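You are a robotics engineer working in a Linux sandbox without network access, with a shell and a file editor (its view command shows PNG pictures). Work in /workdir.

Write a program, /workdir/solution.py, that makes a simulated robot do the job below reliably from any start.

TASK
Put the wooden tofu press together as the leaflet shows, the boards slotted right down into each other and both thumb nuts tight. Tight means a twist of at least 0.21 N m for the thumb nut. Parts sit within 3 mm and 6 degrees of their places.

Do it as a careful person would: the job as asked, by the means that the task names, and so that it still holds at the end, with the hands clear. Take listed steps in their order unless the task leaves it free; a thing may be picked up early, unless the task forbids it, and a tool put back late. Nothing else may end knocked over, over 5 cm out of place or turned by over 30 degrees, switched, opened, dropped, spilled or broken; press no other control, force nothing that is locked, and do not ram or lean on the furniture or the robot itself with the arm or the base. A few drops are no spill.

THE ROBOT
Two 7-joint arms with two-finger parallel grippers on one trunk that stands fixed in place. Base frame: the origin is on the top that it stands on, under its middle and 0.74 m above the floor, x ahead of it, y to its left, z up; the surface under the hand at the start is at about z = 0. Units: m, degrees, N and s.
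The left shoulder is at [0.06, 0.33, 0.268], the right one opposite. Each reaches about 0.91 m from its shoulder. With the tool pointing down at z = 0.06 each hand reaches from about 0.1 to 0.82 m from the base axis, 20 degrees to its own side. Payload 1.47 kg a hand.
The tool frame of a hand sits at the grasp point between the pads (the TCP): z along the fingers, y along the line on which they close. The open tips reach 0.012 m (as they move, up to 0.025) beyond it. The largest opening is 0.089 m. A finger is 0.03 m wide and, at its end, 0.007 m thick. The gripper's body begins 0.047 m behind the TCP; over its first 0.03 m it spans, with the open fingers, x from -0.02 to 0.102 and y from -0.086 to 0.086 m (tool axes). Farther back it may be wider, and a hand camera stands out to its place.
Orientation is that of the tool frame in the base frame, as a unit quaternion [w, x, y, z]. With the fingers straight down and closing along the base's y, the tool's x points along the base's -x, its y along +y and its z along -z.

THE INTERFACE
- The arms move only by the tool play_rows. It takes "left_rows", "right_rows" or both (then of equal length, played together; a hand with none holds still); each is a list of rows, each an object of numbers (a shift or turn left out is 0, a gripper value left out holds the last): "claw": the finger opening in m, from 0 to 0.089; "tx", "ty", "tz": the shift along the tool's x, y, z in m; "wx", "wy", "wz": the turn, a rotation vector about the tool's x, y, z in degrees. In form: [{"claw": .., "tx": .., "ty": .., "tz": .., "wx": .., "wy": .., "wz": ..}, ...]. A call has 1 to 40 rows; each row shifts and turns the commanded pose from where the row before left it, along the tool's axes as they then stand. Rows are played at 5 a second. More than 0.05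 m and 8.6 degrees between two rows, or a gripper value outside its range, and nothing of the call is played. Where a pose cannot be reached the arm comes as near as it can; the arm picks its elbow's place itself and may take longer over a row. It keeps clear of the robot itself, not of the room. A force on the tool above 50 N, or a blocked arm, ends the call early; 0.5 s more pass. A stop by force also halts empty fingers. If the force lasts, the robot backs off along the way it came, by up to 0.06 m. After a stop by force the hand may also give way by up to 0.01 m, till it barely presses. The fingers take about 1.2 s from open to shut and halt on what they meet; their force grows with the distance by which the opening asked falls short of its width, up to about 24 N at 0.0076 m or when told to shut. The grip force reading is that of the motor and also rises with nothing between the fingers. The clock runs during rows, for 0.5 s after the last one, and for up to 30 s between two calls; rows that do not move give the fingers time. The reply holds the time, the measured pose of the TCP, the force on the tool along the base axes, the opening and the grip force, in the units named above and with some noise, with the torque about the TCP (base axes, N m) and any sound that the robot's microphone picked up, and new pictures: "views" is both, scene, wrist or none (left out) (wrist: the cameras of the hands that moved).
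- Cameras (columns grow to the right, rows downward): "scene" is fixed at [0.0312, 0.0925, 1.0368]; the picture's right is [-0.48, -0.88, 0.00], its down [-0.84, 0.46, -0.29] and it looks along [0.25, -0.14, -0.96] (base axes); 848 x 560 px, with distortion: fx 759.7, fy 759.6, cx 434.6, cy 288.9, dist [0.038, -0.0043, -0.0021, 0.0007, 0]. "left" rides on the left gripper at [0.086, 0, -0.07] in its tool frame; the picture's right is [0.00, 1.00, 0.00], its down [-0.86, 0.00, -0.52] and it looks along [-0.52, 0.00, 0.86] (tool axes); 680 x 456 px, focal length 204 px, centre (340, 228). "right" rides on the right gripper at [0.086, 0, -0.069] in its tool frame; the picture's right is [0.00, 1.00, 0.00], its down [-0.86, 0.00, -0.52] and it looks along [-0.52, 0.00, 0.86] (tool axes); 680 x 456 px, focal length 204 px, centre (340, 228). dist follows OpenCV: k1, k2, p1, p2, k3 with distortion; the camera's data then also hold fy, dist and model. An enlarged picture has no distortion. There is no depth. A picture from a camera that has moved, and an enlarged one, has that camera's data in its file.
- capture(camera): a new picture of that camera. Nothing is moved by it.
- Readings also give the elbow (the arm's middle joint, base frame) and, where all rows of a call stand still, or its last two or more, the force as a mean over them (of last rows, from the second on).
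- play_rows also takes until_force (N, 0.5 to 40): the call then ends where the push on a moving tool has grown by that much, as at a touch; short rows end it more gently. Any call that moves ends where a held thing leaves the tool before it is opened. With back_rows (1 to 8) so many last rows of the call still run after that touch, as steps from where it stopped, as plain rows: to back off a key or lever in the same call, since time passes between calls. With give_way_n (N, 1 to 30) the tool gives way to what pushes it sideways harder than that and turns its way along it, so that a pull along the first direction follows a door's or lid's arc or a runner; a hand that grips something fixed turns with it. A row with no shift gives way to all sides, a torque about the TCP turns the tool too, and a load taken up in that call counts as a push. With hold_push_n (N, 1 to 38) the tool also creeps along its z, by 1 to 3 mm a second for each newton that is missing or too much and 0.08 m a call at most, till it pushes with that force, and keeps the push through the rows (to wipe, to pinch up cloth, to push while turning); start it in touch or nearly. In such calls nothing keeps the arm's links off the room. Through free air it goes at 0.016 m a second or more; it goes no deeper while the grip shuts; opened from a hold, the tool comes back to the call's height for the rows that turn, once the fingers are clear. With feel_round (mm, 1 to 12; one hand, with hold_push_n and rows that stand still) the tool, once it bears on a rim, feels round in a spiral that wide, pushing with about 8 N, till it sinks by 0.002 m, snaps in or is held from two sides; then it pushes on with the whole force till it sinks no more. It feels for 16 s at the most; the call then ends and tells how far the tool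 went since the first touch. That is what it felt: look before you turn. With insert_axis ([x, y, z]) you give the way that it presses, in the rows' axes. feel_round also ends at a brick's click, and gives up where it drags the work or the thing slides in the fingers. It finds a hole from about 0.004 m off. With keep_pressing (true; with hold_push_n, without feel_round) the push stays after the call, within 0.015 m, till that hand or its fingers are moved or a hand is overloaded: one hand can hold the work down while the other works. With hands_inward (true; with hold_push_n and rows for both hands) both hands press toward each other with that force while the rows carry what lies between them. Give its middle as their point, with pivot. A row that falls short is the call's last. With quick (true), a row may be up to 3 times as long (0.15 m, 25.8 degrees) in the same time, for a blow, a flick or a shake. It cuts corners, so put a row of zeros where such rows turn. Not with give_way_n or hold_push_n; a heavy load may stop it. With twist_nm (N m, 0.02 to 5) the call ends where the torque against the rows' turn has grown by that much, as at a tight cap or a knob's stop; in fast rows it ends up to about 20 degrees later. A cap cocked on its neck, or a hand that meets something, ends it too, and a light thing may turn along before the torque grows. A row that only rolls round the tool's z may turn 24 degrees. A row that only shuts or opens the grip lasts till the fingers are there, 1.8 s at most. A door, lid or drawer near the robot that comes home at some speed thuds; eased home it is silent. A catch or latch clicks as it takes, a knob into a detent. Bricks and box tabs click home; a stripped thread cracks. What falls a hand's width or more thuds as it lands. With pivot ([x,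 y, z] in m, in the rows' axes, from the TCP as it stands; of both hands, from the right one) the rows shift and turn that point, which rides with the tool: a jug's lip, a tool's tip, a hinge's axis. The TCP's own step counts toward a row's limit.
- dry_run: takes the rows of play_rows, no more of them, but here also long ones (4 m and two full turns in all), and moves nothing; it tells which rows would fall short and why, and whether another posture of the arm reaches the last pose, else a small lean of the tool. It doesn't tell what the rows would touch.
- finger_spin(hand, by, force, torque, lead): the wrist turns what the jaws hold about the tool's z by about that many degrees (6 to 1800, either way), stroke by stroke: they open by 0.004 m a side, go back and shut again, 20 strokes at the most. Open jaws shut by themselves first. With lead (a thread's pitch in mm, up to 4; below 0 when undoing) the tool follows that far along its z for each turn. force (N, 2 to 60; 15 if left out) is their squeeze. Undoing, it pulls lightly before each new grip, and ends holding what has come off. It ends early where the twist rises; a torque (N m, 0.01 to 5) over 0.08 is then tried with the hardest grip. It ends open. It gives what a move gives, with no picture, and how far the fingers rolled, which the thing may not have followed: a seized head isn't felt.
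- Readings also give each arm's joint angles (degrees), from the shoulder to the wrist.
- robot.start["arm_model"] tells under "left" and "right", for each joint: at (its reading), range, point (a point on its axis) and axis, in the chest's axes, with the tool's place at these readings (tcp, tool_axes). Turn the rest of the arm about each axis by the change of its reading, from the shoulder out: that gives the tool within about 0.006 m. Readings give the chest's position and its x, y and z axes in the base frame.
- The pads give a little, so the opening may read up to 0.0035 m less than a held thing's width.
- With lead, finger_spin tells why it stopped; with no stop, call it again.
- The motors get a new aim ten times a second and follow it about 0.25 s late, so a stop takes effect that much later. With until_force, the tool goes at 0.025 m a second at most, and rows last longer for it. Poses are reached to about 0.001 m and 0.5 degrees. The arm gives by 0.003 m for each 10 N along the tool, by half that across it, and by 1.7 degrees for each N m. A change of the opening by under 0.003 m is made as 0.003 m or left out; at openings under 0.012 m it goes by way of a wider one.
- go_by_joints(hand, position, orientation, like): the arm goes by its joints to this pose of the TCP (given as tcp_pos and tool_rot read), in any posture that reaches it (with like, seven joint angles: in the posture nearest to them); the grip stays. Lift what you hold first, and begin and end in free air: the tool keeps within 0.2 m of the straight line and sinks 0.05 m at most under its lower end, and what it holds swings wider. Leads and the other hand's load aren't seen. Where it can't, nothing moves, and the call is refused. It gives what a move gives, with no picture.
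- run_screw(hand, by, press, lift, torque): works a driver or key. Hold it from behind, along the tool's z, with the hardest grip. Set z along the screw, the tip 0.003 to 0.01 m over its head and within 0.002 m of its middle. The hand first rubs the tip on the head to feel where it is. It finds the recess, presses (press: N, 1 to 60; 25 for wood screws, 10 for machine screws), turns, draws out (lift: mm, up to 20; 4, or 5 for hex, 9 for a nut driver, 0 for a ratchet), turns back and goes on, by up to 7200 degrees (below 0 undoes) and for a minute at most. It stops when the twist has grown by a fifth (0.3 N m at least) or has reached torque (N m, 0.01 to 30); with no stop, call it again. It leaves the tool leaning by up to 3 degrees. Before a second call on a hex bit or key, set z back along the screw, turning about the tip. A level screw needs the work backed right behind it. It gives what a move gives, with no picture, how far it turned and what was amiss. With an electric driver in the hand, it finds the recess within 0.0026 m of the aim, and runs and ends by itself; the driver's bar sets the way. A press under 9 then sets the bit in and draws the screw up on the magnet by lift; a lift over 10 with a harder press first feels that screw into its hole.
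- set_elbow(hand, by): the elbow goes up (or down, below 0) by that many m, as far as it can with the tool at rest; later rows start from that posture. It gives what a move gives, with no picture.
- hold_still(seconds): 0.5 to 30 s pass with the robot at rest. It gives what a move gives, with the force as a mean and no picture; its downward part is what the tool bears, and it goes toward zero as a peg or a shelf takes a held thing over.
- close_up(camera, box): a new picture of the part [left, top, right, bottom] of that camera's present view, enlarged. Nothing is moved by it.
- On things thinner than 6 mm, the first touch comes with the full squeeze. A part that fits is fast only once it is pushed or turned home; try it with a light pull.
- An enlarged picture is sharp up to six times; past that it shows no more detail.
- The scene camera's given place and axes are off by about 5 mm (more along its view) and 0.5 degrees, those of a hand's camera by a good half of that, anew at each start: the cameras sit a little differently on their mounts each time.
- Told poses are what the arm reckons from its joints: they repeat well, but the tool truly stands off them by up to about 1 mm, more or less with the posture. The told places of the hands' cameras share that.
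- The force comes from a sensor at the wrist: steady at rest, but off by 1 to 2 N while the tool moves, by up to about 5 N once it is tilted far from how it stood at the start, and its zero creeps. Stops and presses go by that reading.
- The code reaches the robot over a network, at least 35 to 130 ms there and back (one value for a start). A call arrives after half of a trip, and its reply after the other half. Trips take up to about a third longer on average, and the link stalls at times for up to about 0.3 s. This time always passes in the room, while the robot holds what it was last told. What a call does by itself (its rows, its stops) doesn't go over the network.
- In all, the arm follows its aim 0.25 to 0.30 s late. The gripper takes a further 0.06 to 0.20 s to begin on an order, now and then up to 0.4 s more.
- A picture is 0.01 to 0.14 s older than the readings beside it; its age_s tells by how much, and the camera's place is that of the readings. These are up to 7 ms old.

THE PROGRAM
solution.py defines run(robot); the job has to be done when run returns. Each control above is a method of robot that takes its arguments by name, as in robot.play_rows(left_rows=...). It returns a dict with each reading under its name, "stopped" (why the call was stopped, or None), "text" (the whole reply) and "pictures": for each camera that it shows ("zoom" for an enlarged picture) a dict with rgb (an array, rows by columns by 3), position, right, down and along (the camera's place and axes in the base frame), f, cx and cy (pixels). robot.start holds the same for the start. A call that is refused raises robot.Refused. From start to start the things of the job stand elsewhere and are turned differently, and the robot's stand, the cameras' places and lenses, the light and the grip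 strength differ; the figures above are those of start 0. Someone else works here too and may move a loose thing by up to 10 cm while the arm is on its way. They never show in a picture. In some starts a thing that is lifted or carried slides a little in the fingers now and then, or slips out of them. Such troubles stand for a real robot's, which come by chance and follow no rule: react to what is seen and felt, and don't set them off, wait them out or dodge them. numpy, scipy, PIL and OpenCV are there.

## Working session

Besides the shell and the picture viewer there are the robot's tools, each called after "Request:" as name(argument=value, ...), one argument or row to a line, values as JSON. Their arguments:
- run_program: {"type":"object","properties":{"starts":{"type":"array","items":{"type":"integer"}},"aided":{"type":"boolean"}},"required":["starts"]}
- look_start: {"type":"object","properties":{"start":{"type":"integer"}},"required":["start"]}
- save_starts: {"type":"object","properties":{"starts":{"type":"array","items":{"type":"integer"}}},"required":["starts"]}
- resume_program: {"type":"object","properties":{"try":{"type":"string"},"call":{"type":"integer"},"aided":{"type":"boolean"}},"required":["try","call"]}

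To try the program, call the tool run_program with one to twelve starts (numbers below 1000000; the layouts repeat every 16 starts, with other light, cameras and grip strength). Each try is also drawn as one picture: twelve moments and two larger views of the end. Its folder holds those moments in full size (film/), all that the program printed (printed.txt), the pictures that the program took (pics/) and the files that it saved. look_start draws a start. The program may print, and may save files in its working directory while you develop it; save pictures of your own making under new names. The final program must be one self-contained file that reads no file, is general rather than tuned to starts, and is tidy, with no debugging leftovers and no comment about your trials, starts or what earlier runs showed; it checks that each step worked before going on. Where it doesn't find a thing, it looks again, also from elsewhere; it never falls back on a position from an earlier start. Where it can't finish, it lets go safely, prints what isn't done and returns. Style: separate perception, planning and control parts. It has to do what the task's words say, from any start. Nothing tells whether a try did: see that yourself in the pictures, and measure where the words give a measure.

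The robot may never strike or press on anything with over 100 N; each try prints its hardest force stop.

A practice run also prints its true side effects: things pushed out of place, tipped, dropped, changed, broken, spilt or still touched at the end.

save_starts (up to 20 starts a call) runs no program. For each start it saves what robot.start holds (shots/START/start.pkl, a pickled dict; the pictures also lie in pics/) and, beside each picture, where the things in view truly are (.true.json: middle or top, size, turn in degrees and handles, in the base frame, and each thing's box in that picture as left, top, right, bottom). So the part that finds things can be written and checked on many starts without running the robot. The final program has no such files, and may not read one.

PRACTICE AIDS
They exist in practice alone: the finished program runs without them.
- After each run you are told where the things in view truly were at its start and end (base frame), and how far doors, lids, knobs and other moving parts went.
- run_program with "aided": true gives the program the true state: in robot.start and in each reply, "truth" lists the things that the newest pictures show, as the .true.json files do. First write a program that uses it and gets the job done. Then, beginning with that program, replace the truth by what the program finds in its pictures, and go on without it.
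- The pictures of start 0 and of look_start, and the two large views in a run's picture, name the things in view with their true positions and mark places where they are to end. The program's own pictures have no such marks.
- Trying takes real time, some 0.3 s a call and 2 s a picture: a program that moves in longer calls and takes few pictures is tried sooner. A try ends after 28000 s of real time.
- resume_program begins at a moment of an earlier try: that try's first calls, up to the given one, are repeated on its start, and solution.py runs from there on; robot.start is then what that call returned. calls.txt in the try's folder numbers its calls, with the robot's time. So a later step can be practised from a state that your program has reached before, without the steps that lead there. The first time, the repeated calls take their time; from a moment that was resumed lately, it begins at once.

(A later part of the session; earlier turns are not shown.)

```bash
cd /workdir && cat src/00_head* src/10_geometry* src/20_shape* src/22_kit* src/24_gripper*
```

```text
"""Put the wooden tofu press together as its leaflet shows.

The file has five parts: geometry, the shapes of the kit and of the robot,
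perception, planning, and control; the job that uses them comes last.
Lengths are in metres and angles in radians unless a name says otherwise.
"""
import functools
import itertools
from collections import Counter
from dataclasses import dataclass, field, replace

import cv2
import numpy as np
from scipy import ndimage
from scipy.sparse.csgraph import dijkstra
from scipy.spatial import ConvexHull
from scipy.spatial.transform import Rotation

MM = 0.001
DEG = np.pi / 180
# =============================================================================
# Geometry: a pose is a 4 x 4 matrix
# =============================================================================


def pose(xyz=(0, 0, 0), turn=(0, 0, 0)):
    """The pose with that origin and that rotation vector or rotation matrix."""
    turn = np.asarray(turn, float)
    result = np.eye(4)
    result[:3, :3] = turn if turn.ndim == 2 else cv2.Rodrigues(turn)[0]
    result[:3, 3] = xyz
    return result


def squared_up(matrix):
    """The rotation matrix nearest to a rounded one."""
    return Rotation.from_matrix(matrix).as_matrix()


def flat(x, y, yaw, z=0.0):
    """An upright pose, turned by yaw about the vertical."""
    return pose((x, y, z), (0, 0, yaw))


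def inverse(frame):
    back = frame[:3, :3].T
    return pose(-back @ frame[:3, 3], back)


def apply(frame, points):
    return np.asarray(points) @ frame[:3, :3].T + frame[:3, 3]


def shifted(frame, by):
    return pose(by) @ frame


def raised(frame, by):
    return shifted(frame, (0, 0, by))


def yaw_of(frame):
    return np.arctan2(frame[1, 0], frame[0, 0])


def tilt_of(frame):
    return np.arccos(np.clip(frame[2, 2], -1, 1))


def turn_of(frame):
    return Rotation.from_matrix(frame[:3, :3]).as_rotvec()


def offset(start, end):
    """Shift and rotation vector from one pose to another, in the first one's axes."""
    step = inverse(start) @ end
    return np.r_[step[:3, 3], turn_of(step)]


def between(start, end, share):
    """The pose that lies that share of the way from one pose to another."""
    step = share * offset(start, end)
    return start @ pose(step[:3], step[3:])


def distance(a, b):
    return np.linalg.norm(a[:3, 3] - b[:3, 3])


def unit(vectors):
    vectors = np.asarray(vectors, float)
    return vectors / np.maximum(np.linalg.norm(vectors, axis=-1, keepdims=True), 1e-12)


def wrapped(angle, period=2 * np.pi):
    return (angle + period / 2) % period - period / 2


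def circle(count, phase=0.0):
    """Unit vectors spread evenly round the z axis."""
    angles = phase + np.arange(count) * 2 * np.pi / count
    return np.c_[np.cos(angles), np.sin(angles), np.zeros(count)]


X_AXIS, Y_AXIS, Z_AXIS = np.eye(3)
SPHERE = unit([way for way in itertools.product((-1, 0, 1), repeat=3) if any(way)])
DOWN = pose(turn=np.diag([-1.0, 1.0, -1.0]))    # a tool that points straight down


def ways_round(place, count):
    """The poses that look the same for a thing with that many ways round."""
    return [place @ flat(0, 0, k * 2 * np.pi / count) for k in range(count)]
# =============================================================================
# Shapes of the kit and of the robot
# =============================================================================


class Shape:
    """A rigid thing as convex solids, which hide and collide, and as edges, which are seen.

    An edge is kept as samples: a point on the axis of its rounding, its direction, the normals
    of the two faces that meet there, the rounding's radius, and a flag for a drum's flank.
    """

    FACETS = 12

    def __init__(self, spacing=2.5 * MM):
        self.spacing = spacing
        self.planes = np.zeros((0, self.FACETS + 2, 4))
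        self.corners = []
        self.samples = np.zeros((0, 14))

    @classmethod
    def joined(cls, things):
        """One shape out of (shape, pose) pairs."""
        whole = cls()
        for shape, place in things:
            for planes, corners in zip(shape.planes, shape.corners):
                whole.solid(planes[:, :3] @ place[:3, :3].T, apply(place, corners))
            directions = [shape.samples[:, i:i + 3] @ place[:3, :3].T for i in (3, 6, 9)]
            samples = np.hstack([apply(place, shape.samples[:, :3]), *directions, shape.samples[:, 12:]])
            whole.samples = np.r_[whole.samples, samples]
        return whole

    def solid(self, normals, corners):
        normals, corners = np.asarray(normals, float), np.asarray(corners, float)
        planes = np.c_[normals, (corners @ normals.T).max(0)]
        self.planes = np.r_[self.planes, np.resize(planes, (1, self.FACETS + 2, 4))]
        self.corners.append(corners)

    def block(self, low, high, frame=np.eye(4)):
        corners = apply(frame, list(itertools.product(*zip(low, high))))
        self.solid(np.r_[frame[:3, :3].T, -frame[:3, :3].T], corners)

    def drum(self, x, y, radius, low, high):
        sides = circle(self.FACETS)
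        rim = radius * circle(self.FACETS, np.pi / self.FACETS)
        self.solid(np.r_[sides, [Z_AXIS, -Z_AXIS]], np.r_[rim + (x, y, low), rim + (x, y, high)])

    def wedge(self, outline, low, high):
        """The convex hull of an outline in y and z, drawn out along x."""
        hull = np.asarray(outline, float)[ConvexHull(outline).vertices]
        sides = unit(np.roll(hull, -1, 0) - hull)
        normals = np.c_[np.zeros(len(hull)), sides[:, 1], -sides[:, 0]]
        self.solid(np.r_[normals, [X_AXIS, -X_AXIS]], [(x, *corner) for x in (low, high) for corner in hull])

    def _add(self, points, tangents, first, second, rounding=0.0, flank=0.0):
        columns = [np.broadcast_to(part, points.shape) for part in (points, tangents, first, second)]
        extra = np.tile((rounding, flank), (len(points), 1))
        self.samples = np.r_[self.samples, np.hstack(columns + [extra])]

    def _along(self, start, end):
        start, end = np.asarray(start, float), np.asarray(end, float)
        count = max(2, round(np.linalg.norm(end - start) / self.spacing))
        return start + np.outer(np.arange(1, count + 1) / (count + 1), end - start), unit(end - start)

    def edge(self, start, end, first, second, rounding=0.0):
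        points, tangent = self._along(start, end)
        self._add(points - rounding * np.add(first, second), tangent, first, second, rounding)

    def flanks(self, x, y, radius, low, high):
        """The two outlines of an upright drum."""
        points, tangent = self._along((x, y, low), (x, y, high))
        for side in (-1, 1):
            self._add(points, tangent, X_AXIS, X_AXIS, radius, side)

    def ring(self, x, y, z, radius, count, facing=Z_AXIS):
        spokes = circle(count)
        self._add(radius * spokes + (x, y, z), np.cross(Z_AXIS, spokes), facing, facing)

    def turned_edges(self, x, y, profile, lobes=0, lobe_depth=0.0):
        """The rims and flanks of a turned thing; its profile of (radius, z) runs anticlockwise."""
        profile = np.asarray(profile, float)
        faces = unit(np.diff(profile, axis=0))[:, ::-1] * (1, -1)
        for (radius, z), below, above in zip(profile[1:], faces, faces[1:]):
            spokes = circle(max(12, round(2 * np.pi * radius / self.spacing)))
            wave = lobes * np.arctan2(spokes[:, 1:2], spokes[:, :1])
            scale = 1 - lobe_depth / 2 * (1 + np.cos(wave))
            outward = unit(scale * spokes - lobes * lobe_depth / 2 * np.sin(wave) * np.cross(Z_AXIS, spokes))
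            self._add(radius * scale * spokes + (x, y, z), np.cross(Z_AXIS, outward),
                      *(face[0] * outward + face[1] * Z_AXIS for face in (below, above)))
        for start, end in zip(profile, profile[1:]):
            if start[0] == end[0] and start[1] < end[1] and not lobes:
                self.flanks(x, y, start[0], start[1], end[1])

    def marking(self, outline, z):
        """The outline of a recess in a top face."""
        for start, end in zip(outline, np.roll(outline, -1, 0)):
            self.edge((*start, z), (*end, z), Z_AXIS, Z_AXIS)

    def prism_edges(self, outline, low, high, axes=(0, 1, 2), rounding=0.0, ends=(-1, 1), walls=True):
        """The edges of an outline (anticlockwise, along axes[:2]) drawn out along axes[2]."""
        basis = np.eye(3)[list(axes)]
        corners = np.asarray(outline, float) @ basis[:2]
        sides = unit(np.roll(outline, -1, 0) - np.asarray(outline))
        normals = sides[:, ::-1] * (1, -1) @ basis[:2]
        for i, corner in enumerate(corners):
            following = corners[(i + 1) % len(corners)]
            for end in ends:
                level = basis[2] * (high if end > 0 else low)
                self.edge(corner + level, following + level, normals[i], end * basis[2], rounding)
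            if walls:
                convex = sides[i - 1, 0] * sides[i, 1] > sides[i - 1, 1] * sides[i, 0]
                self.edge(corner + basis[2] * low, corner + basis[2] * high, normals[i - 1], normals[i],
                          rounding if convex else 0.0)

    def edges_from(self, eye):
        """Points and directions of the edges that face an eye, given in the shape's frame."""
        axis, tangent, first, second = (self.samples[:, i:i + 3] for i in (0, 3, 6, 9))
        rounding, flank = self.samples[:, 12:13], self.samples[:, 13:]
        sight = unit(eye - axis)
        shown = np.c_[(first * sight).sum(1), (second * sight).sum(1)] > 0.02
        crease = unit(first + second)
        across = unit(np.cross(tangent, sight))
        across *= np.where(flank != 0, flank, np.sign((across * crease).sum(1, keepdims=True)))
        outward = np.where(shown.all(1, keepdims=True) & (flank == 0), crease, across)
        keep = shown.any(1) | (flank[:, 0] != 0)
        return (axis + rounding * outward)[keep], tangent[keep]

    def hides(self, eye, points, grow):
        """Which points lie behind the solids, grown by that much, as seen from the eye."""
        if not len(self.planes):
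            return np.zeros(len(points), bool)
        normals, reach = self.planes[..., :3], self.planes[..., 3] + grow
        rate = np.einsum("kpi,ni->nkp", normals, points - eye)
        rate = np.where(np.abs(rate) < 1e-12, 1e-12, rate)
        meets = (reach - normals @ eye) / rate
        enters = np.where(rate < 0, meets, 0.0).max(2)
        leaves = np.where(rate > 0, meets, 1.0).min(2)
        return (enters < leaves).any(1)

    @functools.cache
    def skin(self, spacing):
        """Points all over the surface of the solids, about that far apart."""
        points = []
        for corners in self.corners:
            for triangle in corners[ConvexHull(corners).simplices]:
                count = int(np.ptp(triangle, axis=0).max() / spacing * 1.5) + 1
                shares = np.mgrid[:count + 1, :count + 1].reshape(2, -1).T / count
                shares = shares[shares.sum(1) < 1 + 1e-9]
                points.append(triangle[0] + shares @ (triangle[1:] - triangle[0]))
        points = np.vstack(points)
        points = points[np.unique(np.rint(points / spacing), axis=0, return_index=True)[1]]
        return np.vstack([points, *self.corners])


def rectangle(length, width, x=0.0, y=0.0):
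    return np.array([(-1, -1), (1, -1), (1, 1), (-1, 1)]) * (length / 2, width / 2) + (x, y)
BASE_TOP = 22 * MM
POST_X = 88 * MM
POST_SHOULDER = 94.5 * MM
POST_TOP = 134.5 * MM
GROOVE_Y = 34 * MM       # where the long boards stand, and so where the short ones are slotted
CROSSING_X = 54 * MM     # where the short boards stand, and so where the long ones are slotted
BOARD_THICKNESS = 8 * MM
RACK_FLOOR = 10 * MM
RACK_Y = 21 * MM


def slab_shape(length, width, height, rounding):
    shape = Shape()
    shape.block((-length / 2, -width / 2, 0), (length / 2, width / 2, height))
    shape.prism_edges(rectangle(length, width), 0, height, rounding=rounding)
    return shape


def base_shape():
    shape = slab_shape(220 * MM, 116 * MM, BASE_TOP, 0.2 * MM)
    for side in (-1, 1):
        shape.marking(rectangle(145.4 * MM, 9.3 * MM, y=side * GROOVE_Y), BASE_TOP)
        shape.drum(side * 30 * MM, 0, 4 * MM, BASE_TOP, 30 * MM)
        shape.ring(side * 30 * MM, 0, 30.7 * MM, 3 * MM, 12)
        x = side * POST_X
        shape.drum(x, 0, 7.4 * MM, BASE_TOP, POST_SHOULDER)
        shape.drum(x, 0, 4 * MM, POST_SHOULDER, POST_TOP - 0.5 * MM)
        shape.turned_edges(x, 0, [(7.4 * MM, BASE_TOP), (7.4 * MM, POST_SHOULDER), (4 * MM, POST_SHOULDER)])
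        shape.turned_edges(x, 0, [(3.95 * MM, POST_SHOULDER), (3.95 * MM, POST_TOP - MM), (3 * MM, POST_TOP),
                                  (0, POST_TOP)])
    return shape


def plate_shape():
    shape = slab_shape(97 * MM, 57 * MM, 12 * MM, 0.5 * MM)
    for side in (-1, 1):
        shape.ring(side * 30 * MM, 0, 12 * MM, 4.6 * MM, 16)
    return shape


def board_shape(length, height, slot_x, slots_up):
    end, inner, outer = length / 2, slot_x - 4.4 * MM, slot_x + 4.4 * MM
    floor, half, flare = height - 25.3 * MM, BOARD_THICKNESS / 2, 2 * MM
    right = [(end, 0), (end, height), (outer + flare, height), (outer, height - flare), (outer, floor),
             (inner, floor), (inner, height - flare), (inner - flare, height)]
    outline = np.array(right + [(-x, z) for x, z in reversed(right)])
    shape = Shape()
    shape.prism_edges(outline if slots_up else (outline * (1, -1) + (0, height))[::-1], -half, half,
                      axes=(0, 2, 1), rounding=0.2 * MM)
    low, high = (0, floor) if slots_up else (height - floor, height)
    shape.block((-end, -half, low), (end, half, high))
    for start, stop in ((-end, -outer - MM), (MM - inner, inner - MM), (outer + MM, end)):
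        shape.block((start, -half, 0), (stop, half, height))
    return shape


def rack_shape(board_length):
    shape = slab_shape(board_length + 22 * MM, 80 * MM, RACK_FLOOR, 1.5 * MM)
    corner = np.array([board_length / 2 + 5 * MM, 9 * MM, 5 * MM])
    for side in (-1, 1):
        shape.block(-corner, corner, pose((0, side * RACK_Y, RACK_FLOOR + 5 * MM)))
    return shape


def plunger_shape():
    shape = slab_shape(98 * MM, 57.7 * MM, 9.4 * MM, 0.5 * MM)
    shape.block((-30 * MM, -11 * MM, 9.4 * MM), (30 * MM, 11 * MM, 57.2 * MM))
    shape.prism_edges(rectangle(59.8 * MM, 22 * MM), 9.4 * MM, 57.2 * MM, rounding=0.7 * MM, ends=(1,))
    return shape


def bar_shape():
    shape = slab_shape(208 * MM, 28 * MM, 14 * MM, 0.7 * MM)
    for side in (-1, 1):
        shape.ring(side * POST_X, 0, 14 * MM, 4.6 * MM, 16)
    return shape


def collar_shape(radius, bore, height, lobes=0, lobe_depth=0.0):
    """A chamfered drum with a hole: a buffer or, with lobes, a thumb nut."""
    shape = Shape(1.2 * MM)
    shape.drum(0, 0, radius * (1 - lobe_depth), 0, height - MM)
    shape.turned_edges(0, 0, [(bore, 0), (radius - MM, 0), (radius, MM), (radius, height - MM),
                              (radius - MM, height), (bore + MM, height), (bore, height - MM), (bore, 0)],
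                       lobes, lobe_depth)
    return shape


def leaflet_shape():
    """A card that leans back on a stand; its face looks along -y."""
    shape = Shape(8 * MM)
    half, foot, top, height = 0.211, -0.097, 0.055, 0.267
    shape.wedge([(foot, 0), (-foot, 0), (-foot, height), (top, height)], -half, half)
    card = np.array([(-half, foot, 0), (half, foot, 0), (half, top, height), (-half, top, height)])
    facing = unit((0, -height, top - foot))
    for start, end in zip(card, np.roll(card, -1, 0)):
        shape.edge(start, end, facing, facing)
    return shape


@dataclass(frozen=True, eq=False)
class Kind:
    """A sort of thing. Its frame is at the middle of its foot; the fingers close along its y."""
    name: str
    shape: Shape
    colour: str
    turns: int = 2             # how many ways round it is the same
    width: float = 0.0         # across the grip
    tip_level: float = 0.0     # how high above its foot the finger tips end
    span: tuple = (0, 0)       # from and to how far off its middle it may be gripped
    lean: float = 0.0          # how far the hand may lean along it
    soft: bool = False

    @property
    def corners(self):
        return np.vstack(self.shape.corners)

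    @property
    def round(self):
        return self.turns > 2

    @property
    def footprint(self):
        """Length, width and the y of the middle of what it is first known by: its slab, or a card's foot."""
        length, width, _ = np.ptp(self.shape.corners[0], axis=0)
        return (length, 0.012, 0.006 - width / 2) if self.turns == 1 else (length, width, 0.0)

    @property
    def slab(self):
        return 0.0 if self.turns == 1 else self.shape.corners[0][:, 2].max()

    def carrying(self, things):
        """This thing with others on it, given as (kind, pose) pairs in its frame."""
        shapes = [(self.shape, np.eye(4))] + [(kind.shape, place) for kind, place in things]
        return replace(self, shape=Shape.joined(shapes))


BASE = Kind("base", base_shape(), "dark")
PLATE = Kind("drain plate", plate_shape(), "white", 2, 57 * MM, 2.5 * MM, (0, 30 * MM), 30 * DEG)
LONG_BOARD = Kind("long board", board_shape(144 * MM, 60 * MM, CROSSING_X, True), "pale", 2, BOARD_THICKNESS,
                  35 * MM, (0, 25 * MM), 30 * DEG)
SHORT_BOARD = Kind("short board", board_shape(104 * MM, 50 * MM, GROOVE_Y, False), "orange", 2, BOARD_THICKNESS,
                   25 * MM, (0, 40 * MM), 30 * DEG)
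PLUNGER = Kind("plunger", plunger_shape(), "pale", 2, 22 * MM, 41 * MM, (0, 10 * MM), 30 * DEG)
BAR = Kind("press bar", bar_shape(), "dark", 2, 28 * MM, 2.5 * MM, (0, 30 * MM), 30 * DEG)
BUFFER = Kind("buffer", collar_shape(11 * MM, 4.6 * MM, 16 * MM), "green", 8, 22 * MM, 3 * MM, (0, 0), 40 * DEG, True)
NUT = Kind("thumb nut", collar_shape(16 * MM, 4.35 * MM, 18 * MM, 8, 0.065), "black", 8, 31 * MM, 3 * MM, (0, 0),
           40 * DEG)
LEAFLET = Kind("leaflet", leaflet_shape(), "white", 1)
RACKS = {LONG_BOARD: Kind("long rack", rack_shape(144 * MM), "orange"),
         SHORT_BOARD: Kind("short rack", rack_shape(104 * MM), "orange")}
RACK_SLOTS = [pose((0, side * RACK_Y, RACK_FLOOR)) for side in (-1, 1)]


@dataclass(frozen=True, eq=False)
class Step:
    """Setting a part down: on its seat in the base's frame or, out of the leaflet's steps, on the table."""
    kind: Kind
    seat: np.ndarray
    gates: tuple = (0.0,)      # the heights above the seat at which it enters something, the highest first
    push: float = 5.0          # newtons
    hold: Kind = None          # the part with a narrower choice of grasps, where the seat asks for that
    screwed: bool = False


def both_sides(kind, x, y, z, yaw, *rest, **named):
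    return [Step(kind, flat(side * x, side * y, yaw, z), *rest, **named) for side in (-1, 1)]


STEPS = [
    Step(PLATE, flat(0, 0, 0, BASE_TOP), (9 * MM,), 10.0),
    *both_sides(LONG_BOARD, 0, GROOVE_Y, 12 * MM, 0, (22 * MM, 10 * MM), 10.0),
    # Between a post and the long boards there is no room for a finger, so a short board is held by its end.
    *both_sides(SHORT_BOARD, CROSSING_X, 0, BASE_TOP, 90 * DEG, (50 * MM, 25 * MM), 4.0,
                replace(SHORT_BOARD, tip_level=22 * MM, span=(55.5 * MM, 55.5 * MM), lean=0.0)),
    Step(PLUNGER, flat(0, 0, 0, 34 * MM), (38 * MM,), 8.0),
    Step(BAR, flat(0, 0, 0, POST_SHOULDER), (POST_TOP - POST_SHOULDER,), 10.0),
    *both_sides(BUFFER, POST_X, 0, POST_SHOULDER + 14 * MM, 0, (26 * MM,), 6.0),
    *both_sides(NUT, POST_X, 0, POST_SHOULDER + 30 * MM, 0, (10 * MM,), 4.0, replace(NUT, lean=0.0), screwed=True),
]
FULL_OPENING = 0.089
FINGER_HALF_WIDTH = 0.015


def tip_reach(opening):
    """How far the finger tips reach beyond the tool's origin; they swing on 55 mm links."""
    return np.sqrt(0.055 ** 2 - (opening / 2 - 0.009) ** 2) - 0.030


@functools.cache
def gripper_shape(opening, with_camera=False):
    """The gripper in the tool's frame."""
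    shape = Shape()
    shape.wedge([(k * y, z) for k in (-1, 1) for y, z in ((0.045, -0.047), (0.056, -0.07), (0.056, -0.15))],
                -0.022, 0.025)
    shape.wedge([(k * y, z) for k in (-1, 1) for y, z in ((0.02, -0.066), (0.04, -0.09), (0.04, -0.16))],
                -0.038, 0.038)
    shape.block((-0.057, -0.016, -0.125), (-0.03, 0.016, -0.081))
    shape.block((-0.013, -0.066, -0.178), (0.013, 0.066, -0.15))
    if with_camera:
        mount = pose((0.086, 0, -0.0695), (0, -31 * DEG, 0))
        shape.block((-0.013, -0.013, -0.028), (0.013, 0.013, -0.001), mount)
        shape.block((-0.09, -0.006, -0.028), (-0.013, 0.006, -0.012), mount)
    pad, tip = opening / 2, tip_reach(opening)
    pivot, joint = np.array([0.035, -0.091]), np.array([pad + 0.026, tip - 0.061])
    along = unit(joint - pivot)
    out = along[::-1] * (1, -1)
    finger = np.array([(pad, tip), (pad + 0.0075, tip), (pad + 0.013, tip - 0.008), (pad, tip - 0.04),
                       (pad + 0.02, tip - 0.043)])
    links = np.array([(pad + 0.012, tip - 0.012), (pad + 0.002, tip - 0.04), (0.012, -0.07), pivot,
                      joint + 0.008 * along, pivot + 0.054 * along + 0.023 * out, pivot + 0.03 * out])
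    for side in (-1, 1):
        shape.wedge(finger * (side, 1), -FINGER_HALF_WIDTH, FINGER_HALF_WIDTH)
        shape.wedge(links * (side, 1), -0.0125, 0.0125)
    return shape


def open_fingers_shape():
    """The edges of the open fingers that stand out in the hand's own camera."""
    shape, facing = Shape(0.7 * MM), (0.7, 0, -0.7)
    lines = np.array([((-11, 44.45, 10.59), (11, 44.45, 10.59)), ((-14.51, 44.45, 7), (-14.51, 44.45, -22)),
                      ((15, 52.08, 8), (15, 52.08, -6)), ((12, 55.27, -4), (12, 55.27, -20)),
                      ((15, 46.8, 10.52), (15, 50.8, 10.52))]) * MM
    for side in (-1, 1):
        for start, end in lines * (1, side, 1):
            shape.edge(start, end, facing, facing)
    return shape


def link_balls():
    """Balls (x, y, z, radius) round the right arm in its zero posture, from its shoulder, and their links."""
    tubes = [
        (0, (0, 0, -290, 66), (0, 0, -290, 66)),
        (0, (0, 0, -230, 50), (0, 0, -120, 50)),
        (1, (0, 0, -90, 50), (0, 0, 0, 54)),
        (2, (0, 40, 0, 52), (0, 72, 0, 54)),
        (2, (0, 72, 30, 50), (0, 72, 105, 54)),
        (2, (0, 35, 105, 52), (0, 0, 105, 54)),
        (3, (0, 0, 140, 48), (0, 10, 230, 48)),
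        (3, (25, 30, 270, 52), (52, 30, 293, 52)),
        (4, (52, 0, 293, 50), (52, -55, 293, 52)),
        (4, (25, -70, 335, 40), (-25, -60, 390, 48)),
        (4, (-25, -25, 385, 46), (-25, 0, 385, 48)),
        (5, (-25, 0, 420, 43), (-25, 0, 490, 43)),
        (5, (-25, -15, 520, 42), (-25, -62, 580, 38)),
        (5, (-25, -64, 610, 38), (-25, -62, 638, 39)),
        (6, (-25, -30, 635, 42), (-25, 8, 635, 42)),
        (6, (-52, 0, 655, 43), (-101, 0, 635, 43)),
        (6, (-101, 0, 660, 42), (-101, 0, 720, 42)),
    ]
    balls, links = [], []
    for link, start, end in tubes:
        count = int(np.ceil(np.linalg.norm(np.subtract(end, start)) / 30)) + 1
        balls += list(np.linspace(start, end, count) * MM)
        links += [link] * count
    return np.array(balls), np.array(links)


LINK_BALLS, BALL_LINKS = link_balls()
HAND_BALLS = np.array([(0, 0, -110, 75), (0, -40, -40, 60), (0, 40, -40, 60), (80, 0, -90, 45)]) * MM


def mast_shape():
    """The robot's camera mast, which stands at the origin and leans back."""
    shape = Shape()
    shape.drum(0, 0, 0.053, 0, 0.06)
    shape.drum(0, 0, 0.042, 0.06, 0.09)
    shape.block((-0.11, -0.028, 0.09), (0.075, 0.028, 0.115))
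    shape.block((-0.022, -0.02, 0), (0.022, 0.02, 1.0), pose((0, 0, 0.1), (0, -15 * DEG, 0)))
    return shape


def walls_shape(left, right):
    """The space round the work place in which walls may stand."""
    shape = Shape()
    shape.block((-1, left, -1), (1.5, left + 1, 2))
    shape.block((-1, right - 1, -1), (1.5, right, 2))
    shape.block((0.66, -2, -1), (1.5, 2, 2))
    shape.block((-1.5, -2, -1), (-0.35, 2, 2))
    return shape


MAST = mast_shape()
```

```bash
cd /workdir && cat src/30_view* src/32_fit* src/34_find* src/38_world*
```

```text
# =============================================================================
# Perception
# =============================================================================


def told_frame(picture):
    axes = np.array([picture["right"], picture["down"], picture["along"]]).T
    return pose(picture["position"], squared_up(axes))


class View:
    """A picture and the place of its camera (x right, y down, z along the view)."""

    def __init__(self, picture, frame):
        self.frame = frame
        self.focal = float(picture["f"])
        self.centre = np.array([picture["cx"], picture["cy"]]) - 0.5
        self.rgb = cv2.GaussianBlur(np.asarray(picture["rgb"], np.float32), (0, 0), 0.7)
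        self.size = np.array(self.rgb.shape[1::-1])
        self.covered = np.zeros(self.rgb.shape[:2], np.uint8)

    @property
    def eye(self):
        return self.frame[:3, 3]

    def project(self, points):
        local = apply(inverse(self.frame), points)
        return self.centre + self.focal * local[..., :2] / np.maximum(local[..., 2:], 1e-6)

    def on_level(self, pixels, height=0.0):
        """Where the lines of sight through these pixels meet a level plane."""
        rays = (np.asarray(pixels, float) - self.centre) / self.focal @ self.frame[:3, :2].T + self.frame[:3, 2]
        return self.eye + rays * (height - self.eye[2]) / np.minimum(rays[..., 2:], -1e-6)

    def cover_hull(self, points):
        points = points[apply(inverse(self.frame), points)[:, 2] > 5 * MM]
        if len(points) > 2:
            pixels = np.clip(np.rint(self.project(points)), -20000, 20000).astype(np.int32)
            cv2.fillConvexPoly(self.covered, cv2.convexHull(pixels), 1)

    def cover(self, things=(), balls=(), grow=2 * MM):
        """Leave out the pixels that these (shape, pose) pairs and balls take up, grown by that much."""
        for shape, place in things:
            for corners in shape.corners:
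                self.cover_hull((apply(place, corners)[:, None] + grow * SPHERE).reshape(-1, 3))
        for *centre, radius in balls:
            self.cover_hull(centre + (radius + grow) * SPHERE)
        return self

    def shows(self, pixels, border=3):
        inside = ((pixels >= border) & (pixels <= self.size - 1 - border)).all(-1)
        columns, rows = np.moveaxis(np.rint(np.where(inside[..., None], pixels, 0)).astype(int), -1, 0)
        return inside & (self.covered[rows, columns] == 0)

    @staticmethod
    def sample(image, pixels):
        pixels = np.asarray(pixels, np.float32)
        return cv2.remap(image, pixels[..., 0], pixels[..., 1], cv2.INTER_LINEAR, borderMode=cv2.BORDER_REPLICATE)

    def contrast_across(self, pixels, normals, reach):
        """Colour steps, relative to the brightness, at whole pixels along each normal."""
        steps = np.arange(-reach - 1, reach + 2)
        lines = pixels[:, None] + steps[:, None] * normals[:, None]
        aside = normals[:, None, ::-1] * (1, -1)
        colours = sum(self.sample(self.rgb, lines + k * aside) for k in (-1.5, 0, 1.5)) / 3
        rise = np.linalg.norm(colours[:, 2:] - colours[:, :-2], axis=2)
        return rise, rise / (colours[:, 1:-1].mean(2) + 40)
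@dataclass
class Fit:
    """A fitted pose and how well the pictures bear it out."""
    pose: np.ndarray
    support: float = 0.0     # the share of its edge samples that lie on edges
    count: int = 0           # their number
    weakest: float = 0.0     # that share among the samples that tell the most about any one shift

    @property
    def evidence(self):
        """The edge samples that were borne out, less those that were not."""
        return self.count * (2 - 1 / max(self.support, 0.01))


EDGE_CONTRAST = 0.045    # the least colour step that counts as an edge
EDGE_NOISE = 2.0         # pixels; generous, since the errors along one edge go together
SHAPE_ERROR = 0.3 * MM


def seen_edges(view, shape, place, blockers=()):
    """The shape's edge samples that the view should show: points, pixels and normals in the picture."""
    eye = apply(inverse(place), view.eye)
    points, tangents = shape.edges_from(eye)
    keep = ~shape.hides(eye, points, -0.7 * MM)
    points, tangents = apply(place, points[keep]), tangents[keep] @ place[:3, :3].T
    pixels = view.project(points)
    course = view.project(points + 0.1 * MM * tangents) - pixels
    keep = view.shows(pixels) & (np.linalg.norm(unit(points - view.eye) - tangents, axis=1) > 0.05)
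    for other, other_place in blockers:
        back = inverse(other_place)
        keep[keep] = ~other.hides(apply(back, view.eye), apply(back, points[keep]), 1.2 * MM)
    return points[keep], pixels[keep], unit(course[keep])[:, ::-1] * (1, -1)


def edge_slopes(view, points, normals, pivot):
    """How far each edge point moves along its normal, in pixels, as the shape moves about the pivot."""
    local = apply(inverse(view.frame), points)
    depth = local[:, 2:]
    slope = np.c_[normals, -(normals * local[:, :2]).sum(1, keepdims=True) / depth] * view.focal / depth
    slope = slope @ view.frame[:3, :3].T @ pivot[:3, :3]
    return np.c_[slope, np.cross(apply(inverse(pivot), points), slope)]


def nearest_edges(view, pixels, normals, width):
    """For each sample, the way along its normal to the likeliest edge and that edge's contrast."""
    reach = int(np.ceil(2.5 * width)) + 1
    rise, contrast = view.contrast_across(pixels, normals, reach)
    steps = np.arange(-reach + 1, reach)
    peak = (rise[:, 1:-1] >= rise[:, :-2]) & (rise[:, 1:-1] > rise[:, 2:])
    appeal = peak * np.sqrt(contrast[:, 1:-1]) * np.exp(-0.5 * (steps / width) ** 2)
    best, rows = appeal.argmax(1) + 1, np.arange(len(pixels))
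    before, at, after = rise[rows, best - 1], rise[rows, best], rise[rows, best + 1]
    fine = 0.5 * (before - after) / np.minimum(before - 2 * at + after, -1e-6)
    return best - reach + np.clip(fine, -0.5, 0.5), contrast[rows, best] * (appeal.max(1) > 0)


def search_edges(views, shape, guess, sigma, pivot, blockers):
    """The move about the pivot, within the given spreads, that lays the most edges on contrast."""
    reach, slopes, profiles = 60, [], []
    for view in views:
        points, pixels, normals = seen_edges(view, shape, guess, blockers)
        if len(points):
            pick = slice(None, None, 1 + len(points) // 300)
            slopes.append(edge_slopes(view, points[pick], normals[pick], pivot))
            contrast = view.contrast_across(pixels[pick], normals[pick], reach)[1]
            profiles.append(np.tanh(contrast / (4 * EDGE_CONTRAST)))
    if not slopes:
        return np.zeros(6)
    slopes, profiles = np.vstack(slopes) * sigma, np.vstack(profiles)
    profiles -= ndimage.uniform_filter1d(profiles, 15, axis=1, mode="nearest")
    scatter = np.sqrt((slopes ** 2).sum(1).mean())
    random, rows = np.random.default_rng(0), np.arange(len(slopes))
    moves = np.zeros((1, 6))
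    for shrink, count in ((1.3, 4000), (0.4, 2000), (0.15, 1500), (0.05, 1000)):
        tries = moves[np.arange(count) % len(moves)] + shrink * random.standard_normal((count, 6))
        tries = np.r_[moves, tries * (sigma > 0)]
        smooth = ndimage.gaussian_filter1d(profiles, np.clip(0.2 * shrink * scatter, 0.7, 3.0), axis=1)
        ways = np.clip(np.rint(tries @ slopes.T).astype(int), -reach, reach) + reach
        merit = smooth[rows, ways].mean(1) - 0.002 * (tries ** 2).sum(1)
        moves = tries[np.argsort(-merit)[:count // 100]]
    return moves[0] * sigma


def fit_edges(views, shape, guess, sigma, pivot=None, blockers=(), search=True):
    """Refine a shape's pose on the edges of the views.

    sigma holds the guess's uncertainty as shifts along and turns about the pivot's axes; a zero
    keeps that freedom fixed. Blockers are (shape, pose) pairs that may stand in the way.
    """
    sigma = np.asarray(sigma, float)
    pivot = guess if pivot is None else pivot
    hold = inverse(pivot) @ guess
    move = search_edges(views, shape, guess, sigma, pivot, blockers) if search else np.zeros(6)
    for width in (4.0, 3.0, 2.0, 2.0, 1.5, 1.5, 1.5):
        moved = pivot @ pose(move[:3], move[3:])
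        slopes, ways, contrast = [], [], []
        for view in views:
            points, pixels, normals = seen_edges(view, shape, moved @ hold, blockers)
            if len(points):
                slopes.append(edge_slopes(view, points, normals, moved))
                way, strength = nearest_edges(view, pixels, normals, width)
                ways.append(way)
                contrast.append(strength)
        if sum(map(len, ways)) < 12:
            return Fit(guess)
        shifts = np.vstack(slopes)[:, :3]
        slopes, ways, contrast = np.vstack(slopes) * sigma, np.concatenate(ways), np.concatenate(contrast)
        variance = EDGE_NOISE ** 2 + ((SHAPE_ERROR * shifts) ** 2).sum(1)
        trust = np.clip(contrast / EDGE_CONTRAST - 0.5, 0, 2) / 2 / variance
        scaled, step = move / np.maximum(sigma, 1e-12), np.zeros(6)
        for _ in range(4):
            weights = trust / (1 + ((ways - slopes @ step) / (0.45 * width)) ** 2) ** 2
            normal = slopes.T @ (weights[:, None] * slopes) + np.eye(6)
            step = np.linalg.solve(normal, slopes.T @ (weights * ways) - scaled)
        move = move + step * sigma
        borne = (np.abs(ways - slopes @ step) < 1.3) & (contrast > EDGE_CONTRAST)
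    telling = (unit(shifts) @ circle(12)[:6].T) ** 2
    return Fit(pivot @ pose(move[:3], move[3:]) @ hold, borne.mean(), int(borne.sum()),
               (borne @ telling / np.maximum(telling.sum(0), 1e-12)).min())
class Area:
    """A grid over a rectangle of the table."""

    CELL = 2.5 * MM

    def __init__(self, low, high):
        self.grid = np.moveaxis(np.mgrid[low[0]:high[0]:self.CELL, low[1]:high[1]:self.CELL], 0, -1)

    @classmethod
    def about(cls, place, reach):
        return cls(place[:2, 3] - reach, place[:2, 3] + reach)

    def points(self, level):
        return np.dstack([self.grid, np.full(self.grid.shape[:2], level)])

    def laid_out(self, view, image, level):
        """What an image of the view holds at that level above each cell; nan where it is not shown."""
        pixels = view.project(self.points(level))
        return np.where(view.shows(pixels, -0.49), view.sample(image, pixels), np.nan)

    def creases(self, view, level):
        """The picture's edges at that level as complex numbers: their strength and twice their direction."""
        strength, doubled = CREASE_CONTRAST ** 2, 0
        for channel in np.log(view.rgb + 10).transpose(2, 0, 1):
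            layer = self.laid_out(view, channel, level)
            slope = (ndimage.sobel(layer, 0) + 1j * ndimage.sobel(layer, 1)) / 8
            strength, doubled = strength + np.abs(slope) ** 2, doubled + slope ** 2
        return np.where(np.isnan(strength), np.nan, np.nan_to_num(doubled) / np.nan_to_num(strength, nan=1))


CREASE_CONTRAST = 0.06
WORK_AREA = Area((-0.06, -0.6), (0.45, 0.5))
TABLE_AREA = Area((-0.13, -0.75), (0.6, 0.75))


def ramp(values, zero, one):
    return np.clip((values - zero) / (one - zero), 0, 1)


def mean_where_shown(layers):
    return np.nansum(layers, 0) / np.maximum(np.isfinite(layers).sum(0), 1)


def colours_of(view):
    """For each colour of the kit, how much each pixel has it; the grey table is the reference."""
    logs = np.log(view.rgb + 4)
    pixels = view.project(WORK_AREA.points(0.0)[::3, ::3])
    table = view.sample(logs, pixels)[view.shows(pixels)]
    table = table if len(table) > 100 else logs[::4, ::4].reshape(-1, 3)
    warmth = table[:, 0] - table[:, 2]
    grey = np.median(table[np.abs(warmth - np.percentile(warmth, 25)) < 0.06], 0)
    red, green, blue = np.moveaxis(logs - grey, 2, 0)
    warmth, lightness = red - blue, (red + green + blue) / 3
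    hue = (red - green) / np.maximum(warmth, 0.05)
    wood, rubber = ramp(warmth, 0.08, 0.2), ramp(green - np.maximum(red, blue), 0.1, 0.3)
    plain = ramp(warmth, 0.25, 0.12) * (1 - rubber)
    return {"wood": wood, "dark": wood * ramp(hue, 0.5, 0.6), "pale": wood * ramp(hue, 0.42, 0.37),
            "orange": wood * ramp(hue, 0.68, 0.58), "green": rubber,
            "white": plain * ramp(lightness, 0.1, 0.35), "black": plain * (0.35 + 0.65 * ramp(lightness, 0.1, -1.5))}


def beyond_footprint(kind, yaw, offsets):
    """How far outside a thing's footprint the points at these offsets from it lie."""
    length, width, middle = kind.footprint
    x, y = np.moveaxis(offsets @ flat(0, 0, yaw)[:2, :2] - (0, middle), -1, 0)
    return np.hypot(x, y) - width / 2 if kind.round else np.maximum(np.abs(x) - length / 2, np.abs(y) - width / 2)


def likeness(kind, yaw, filling, creases):
    """For each cell, how well the thing's colour fills its footprint there and edges run round it."""
    length, width, middle = kind.footprint
    band = np.clip(0.3 * width, 8 * MM, 15 * MM)
    cells = int((np.hypot(length, width) / 2 + abs(middle) + band) / Area.CELL) + 2
    beyond = beyond_footprint(kind, yaw, np.mgrid[-cells:cells + 1, -cells:cells + 1].transpose(1, 2, 0) * Area.CELL)
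    inside, outside, rim = beyond < 0, (beyond > MM) & (beyond < band), np.abs(beyond) < 0.7 * Area.CELL
    along_x, along_y = np.gradient(beyond, Area.CELL)
    outline = (along_x + 1j * along_y) ** 2 * rim / rim.sum()
    pairs = (filling, inside / inside.sum() - outside / outside.sum()), (creases.real, outline.real), \
        (creases.imag, outline.imag)
    return sum(cv2.filter2D(np.float32(layer), -1, np.float32(kernel), borderType=cv2.BORDER_CONSTANT)
               for layer, kernel in pairs) / 2


def likely_places(kind, views, area, count):
    """The places that look most like the thing, as (score, pose) pairs."""
    filling = mean_where_shown([np.minimum(*(area.laid_out(view, colours_of(view)[kind.colour], level)
                                             for level in (0.0, kind.slab))) for view in views])
    creases = mean_where_shown([area.creases(view, kind.slab) for view in views])
    yaws = [0] if kind.round else np.arange(-115, -64, 2) * DEG if kind is LEAFLET else np.arange(0, 180, 4) * DEG
    scores = np.array([likeness(kind, yaw, filling, creases) for yaw in yaws])
    best, places = scores.max(0), []
    while len(places) < count and best.max() > 0.1:
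        cell = np.unravel_index(best.argmax(), best.shape)
        yaw = yaws[scores[:, *cell].argmax()]
        places.append((float(best[cell]), flat(*area.grid[cell], yaw)))
        middle = apply(places[-1][1], (0, -kind.footprint[2], 0))[:2]
        best[beyond_footprint(kind, yaw, area.grid - middle) < 10 * MM] = 0
    return places


def fit_from_afar(kind, views, place, blockers=(), doubt=6 * MM):
    """Fit a standing thing in each camera by itself, since far views disagree, and keep the best fit."""
    sigma = [40 * MM if kind is LEAFLET else doubt, doubt, 0.5 * MM, 0, 0,
             20 * DEG * (kind is NUT) if kind.round else doubt / 0.14]
    fits = [(fit_edges(list(group), kind.shape, place, sigma, None, blockers), np.linalg.norm(eye - place[:3, 3]))
            for eye, group in itertools.groupby(views, lambda view: tuple(view.eye.round(2)))]
    return max(fits, key=lambda pair: pair[0].count * pair[0].support / pair[1])[0]


def find(kind, views, area, blockers=(), count=3):
    """Fits of the thing at its likeliest places, as (merit, fit) pairs, the best first."""
    fits = [(score, fit_from_afar(kind, views, place, blockers))
            for score, place in likely_places(kind, views, area, count)]
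    return sorted([(score * fit.support ** 2, fit) for score, fit in fits], key=lambda pair: -pair[0])


def find_clutter(views):
    """Blocks over whatever still shows on the table; at the back, where leaflets stand, they are tall."""
    area, patch = Area((0.02, -0.8), (0.62, 0.8)), np.ones((11, 11), np.uint8)
    layers = [np.abs(area.creases(view, 0.0)) for view in views]
    busy = [cv2.morphologyEx(np.uint8(layer > 0.5), cv2.MORPH_CLOSE, patch) | np.isnan(layer) for layer in layers]
    taken = cv2.morphologyEx(np.uint8(np.all(busy, 0) & np.isfinite(layers).any(0)), cv2.MORPH_OPEN, patch[:5, :5])
    cells, clutter = area.grid[taken > 0], Shape()
    squares = np.floor(cells / 0.1)
    for square in np.unique(squares, axis=0):
        inside = cells[(squares == square).all(1)]
        if len(inside) > 40:
            low, high = inside.min(0) - 6 * MM, inside.max(0) + 6 * MM
            clutter.block((*low, 0), (*high, 0.35 if low[0] > 0.48 else 0.09))
    return clutter
@dataclass(eq=False)
class Thing:
    kind: Kind
    pose: np.ndarray


@dataclass
class World:
    """What is known of the work place."""
    walls: Shape
    clutter: Shape                                  # things of no known shape
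    base: Thing = None
    loose: list = field(default_factory=list)       # parts that wait to be built in
    built: list = field(default_factory=list)       # parts on the base, with poses in its frame
    standing: list = field(default_factory=list)    # the racks and the leaflet
    guessed: bool = True                            # nothing has been seen yet

    @classmethod
    def unseen(cls, free_ys):
        """Before the first look, the whole table may be taken; the room is as wide as the given places show."""
        clutter = Shape()
        clutter.block((-0.2, -1, 0), (0.7, 1, 0.14))
        clutter.block((0.47, -1, 0), (0.7, 1, 0.27))
        return cls(walls_shape(max(0.55, max(free_ys) + 0.15), min(-0.48, min(free_ys) - 0.15)), clutter)

    def built_solids(self):
        return [(thing.kind.shape, self.base.pose @ thing.pose) for thing in self.built]

    def seen_solids(self, without=None):
        """The things whose shapes are known, as (shape, pose) pairs."""
        things = [thing for thing in (self.base, *self.loose, *self.standing) if thing not in (None, without)]
        return [(thing.kind.shape, thing.pose) for thing in things] + self.built_solids() + [(MAST, np.eye(4))]

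    def solids(self, without=None):
        """All that the robot has to keep off, except the table."""
        return self.seen_solids(without) + [(self.clutter, np.eye(4)), (self.walls, np.eye(4))]


class Survey:
    """Takes stock of the table from far views: wide ones, and sharper ones of the work area."""

    LEAST_MERIT = 0.17

    def __init__(self, wide, sharp):
        self.wide, self.sharp = wide, sharp

    def cover(self, things):
        for view in self.wide + self.sharp:
            view.cover(things)

    def best(self, options):
        """Of the (merit, things) options, the things of the best one, if that is good enough."""
        merit, things = max(options, key=lambda option: option[0], default=(0, []))
        things = things if merit > self.LEAST_MERIT else []
        self.cover([(thing.kind.shape, thing.pose) for thing in things])
        return things

    def base(self, built, before):
        """The base with what is built on it; in doubt, it has not been turned end for end."""
        press = BASE.carrying([(thing.kind, thing.pose) for thing in built])
        press, options = replace(press, colour="wood" if built else "dark"), []
        for score, place in likely_places(press, self.sharp, TABLE_AREA, 3):
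            for way in ways_round(place, 2 if built else 1):
                fit = fit_from_afar(press, self.sharp, way)
                favour = 1.2 if built and fit.pose[:3, 0] @ before.pose[:3, 0] > 0 else 1.0
                options.append((favour * score * fit.support ** 2, [Thing(press, fit.pose)]))
        return next((Thing(BASE, thing.pose) for thing in self.best(options)), None)

    def rack(self, board, wanted):
        """A board's rack, followed by the boards in it."""
        rack, options = RACKS[board], []
        loads = [slots for count in range(wanted + 1) for slots in itertools.combinations(RACK_SLOTS, count)]
        for score, place in likely_places(rack, self.sharp, TABLE_AREA, 3):
            fits = [(fit_from_afar(rack.carrying([(board, slot) for slot in slots]), self.sharp, place), slots)
                    for slots in loads]
            fit, slots = max(fits, key=lambda pair: pair[0].evidence)
            things = [Thing(rack, fit.pose)] + [Thing(board, fit.pose @ slot) for slot in slots]
            options.append((score * fit.support ** 2, things))
        return self.best(options)

    def leaflet(self, base):
        area = Area((0.4, base.pose[1, 3] - 0.3), (0.7, base.pose[1, 3] + 0.3))
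        return self.best([(merit, [Thing(LEAFLET, fit.pose)]) for merit, fit in find(LEAFLET, self.wide, area)])

    def parts(self, kind, wanted):
        found = find(kind, self.sharp, TABLE_AREA, count=2 + 3 * wanted if kind.round else 3)
        things = []
        for merit, fit in found:
            if len(things) < wanted and all(distance(fit.pose, thing.pose) > kind.width / 2 for thing in things):
                things += self.best([(merit, [Thing(kind, fit.pose)])])
        return things

    def update(self, world, wanted):
        """Fill in the world, in which the wanted kinds should lie loose; tells whether the base was found."""
        base = self.base(world.built, world.base)
        if not base:
            return False
        world.base, world.standing, world.loose = base, self.leaflet(base), []
        for board in RACKS:
            things = self.rack(board, wanted.count(board))
            world.standing += things[:1]
            world.loose += things[1:]
        for kind in (PLUNGER, BAR, PLATE, BUFFER, NUT):
            if kind in wanted:
                world.loose += self.parts(kind, wanted.count(kind))
        if world.guessed:
            ys = [thing.pose[1, 3] for thing in world.loose + world.standing + [base]]
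            world.walls, world.guessed = walls_shape(max(0.55, max(ys) + 0.2), min(-0.48, min(ys) - 0.2)), False
        world.clutter = find_clutter([view.cover(world.seen_solids(), grow=15 * MM) for view in self.wide])
        return True


def sight_loose(hand, world, thing, place, doubt):
    """A close look at a part that should rest near that place."""
    kind = thing.kind
    view = hand.look_at(apply(place, kind.corners), 2 * doubt + 4 * MM)
    sigma = [doubt, doubt, 1 * MM, 0, 0, 20 * DEG * (kind is NUT) if kind.round else doubt / 0.12]
    return fit_edges([view], kind.shape, place, sigma, flat(*place[:2, 3], 0, place[2, 3]),
                     [hand.blocker] + world.seen_solids(thing))


def sight_held(hand, world, views, held, doubt):
    """Where the hand's part is, near a pose in the tool's frame; it can slide between the pads, hardly across them."""
    kind = hand.load.kind
    sigma = [max(doubt, 1.5 * MM), 0.4 * MM, doubt, 0.3 * DEG, doubt / (0.03 if kind.round else 0.08),
             10 * DEG * (kind is NUT) if kind.round else 0.3 * DEG]
    return fit_edges(views, kind.shape, hand.tool @ held, sigma, hand.tool @ pose((0, 0, tip_reach(kind.width) - 0.01)),
                     [hand.blocker] + world.seen_solids())


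def sight_base(hand, world, views, doubt):
    sigma = [doubt, doubt, 1 * MM, 0.1 * DEG, 0.1 * DEG, doubt / 0.17]
    return fit_edges(views, BASE.shape, world.base.pose, sigma, None, hand.blockers + world.built_solids())


def sight_seated(hand, world, views, kind, place):
    """How a part that has been let go sits near its place."""
    sigma = [0.7 * MM, 0.7 * MM, 2.5 * MM, 1 * DEG, 1 * DEG, 20 * DEG * (kind is NUT) if kind.round else 1 * DEG]
    return fit_edges(views, kind.shape, place, sigma, None, [hand.blocker] + world.seen_solids())
```

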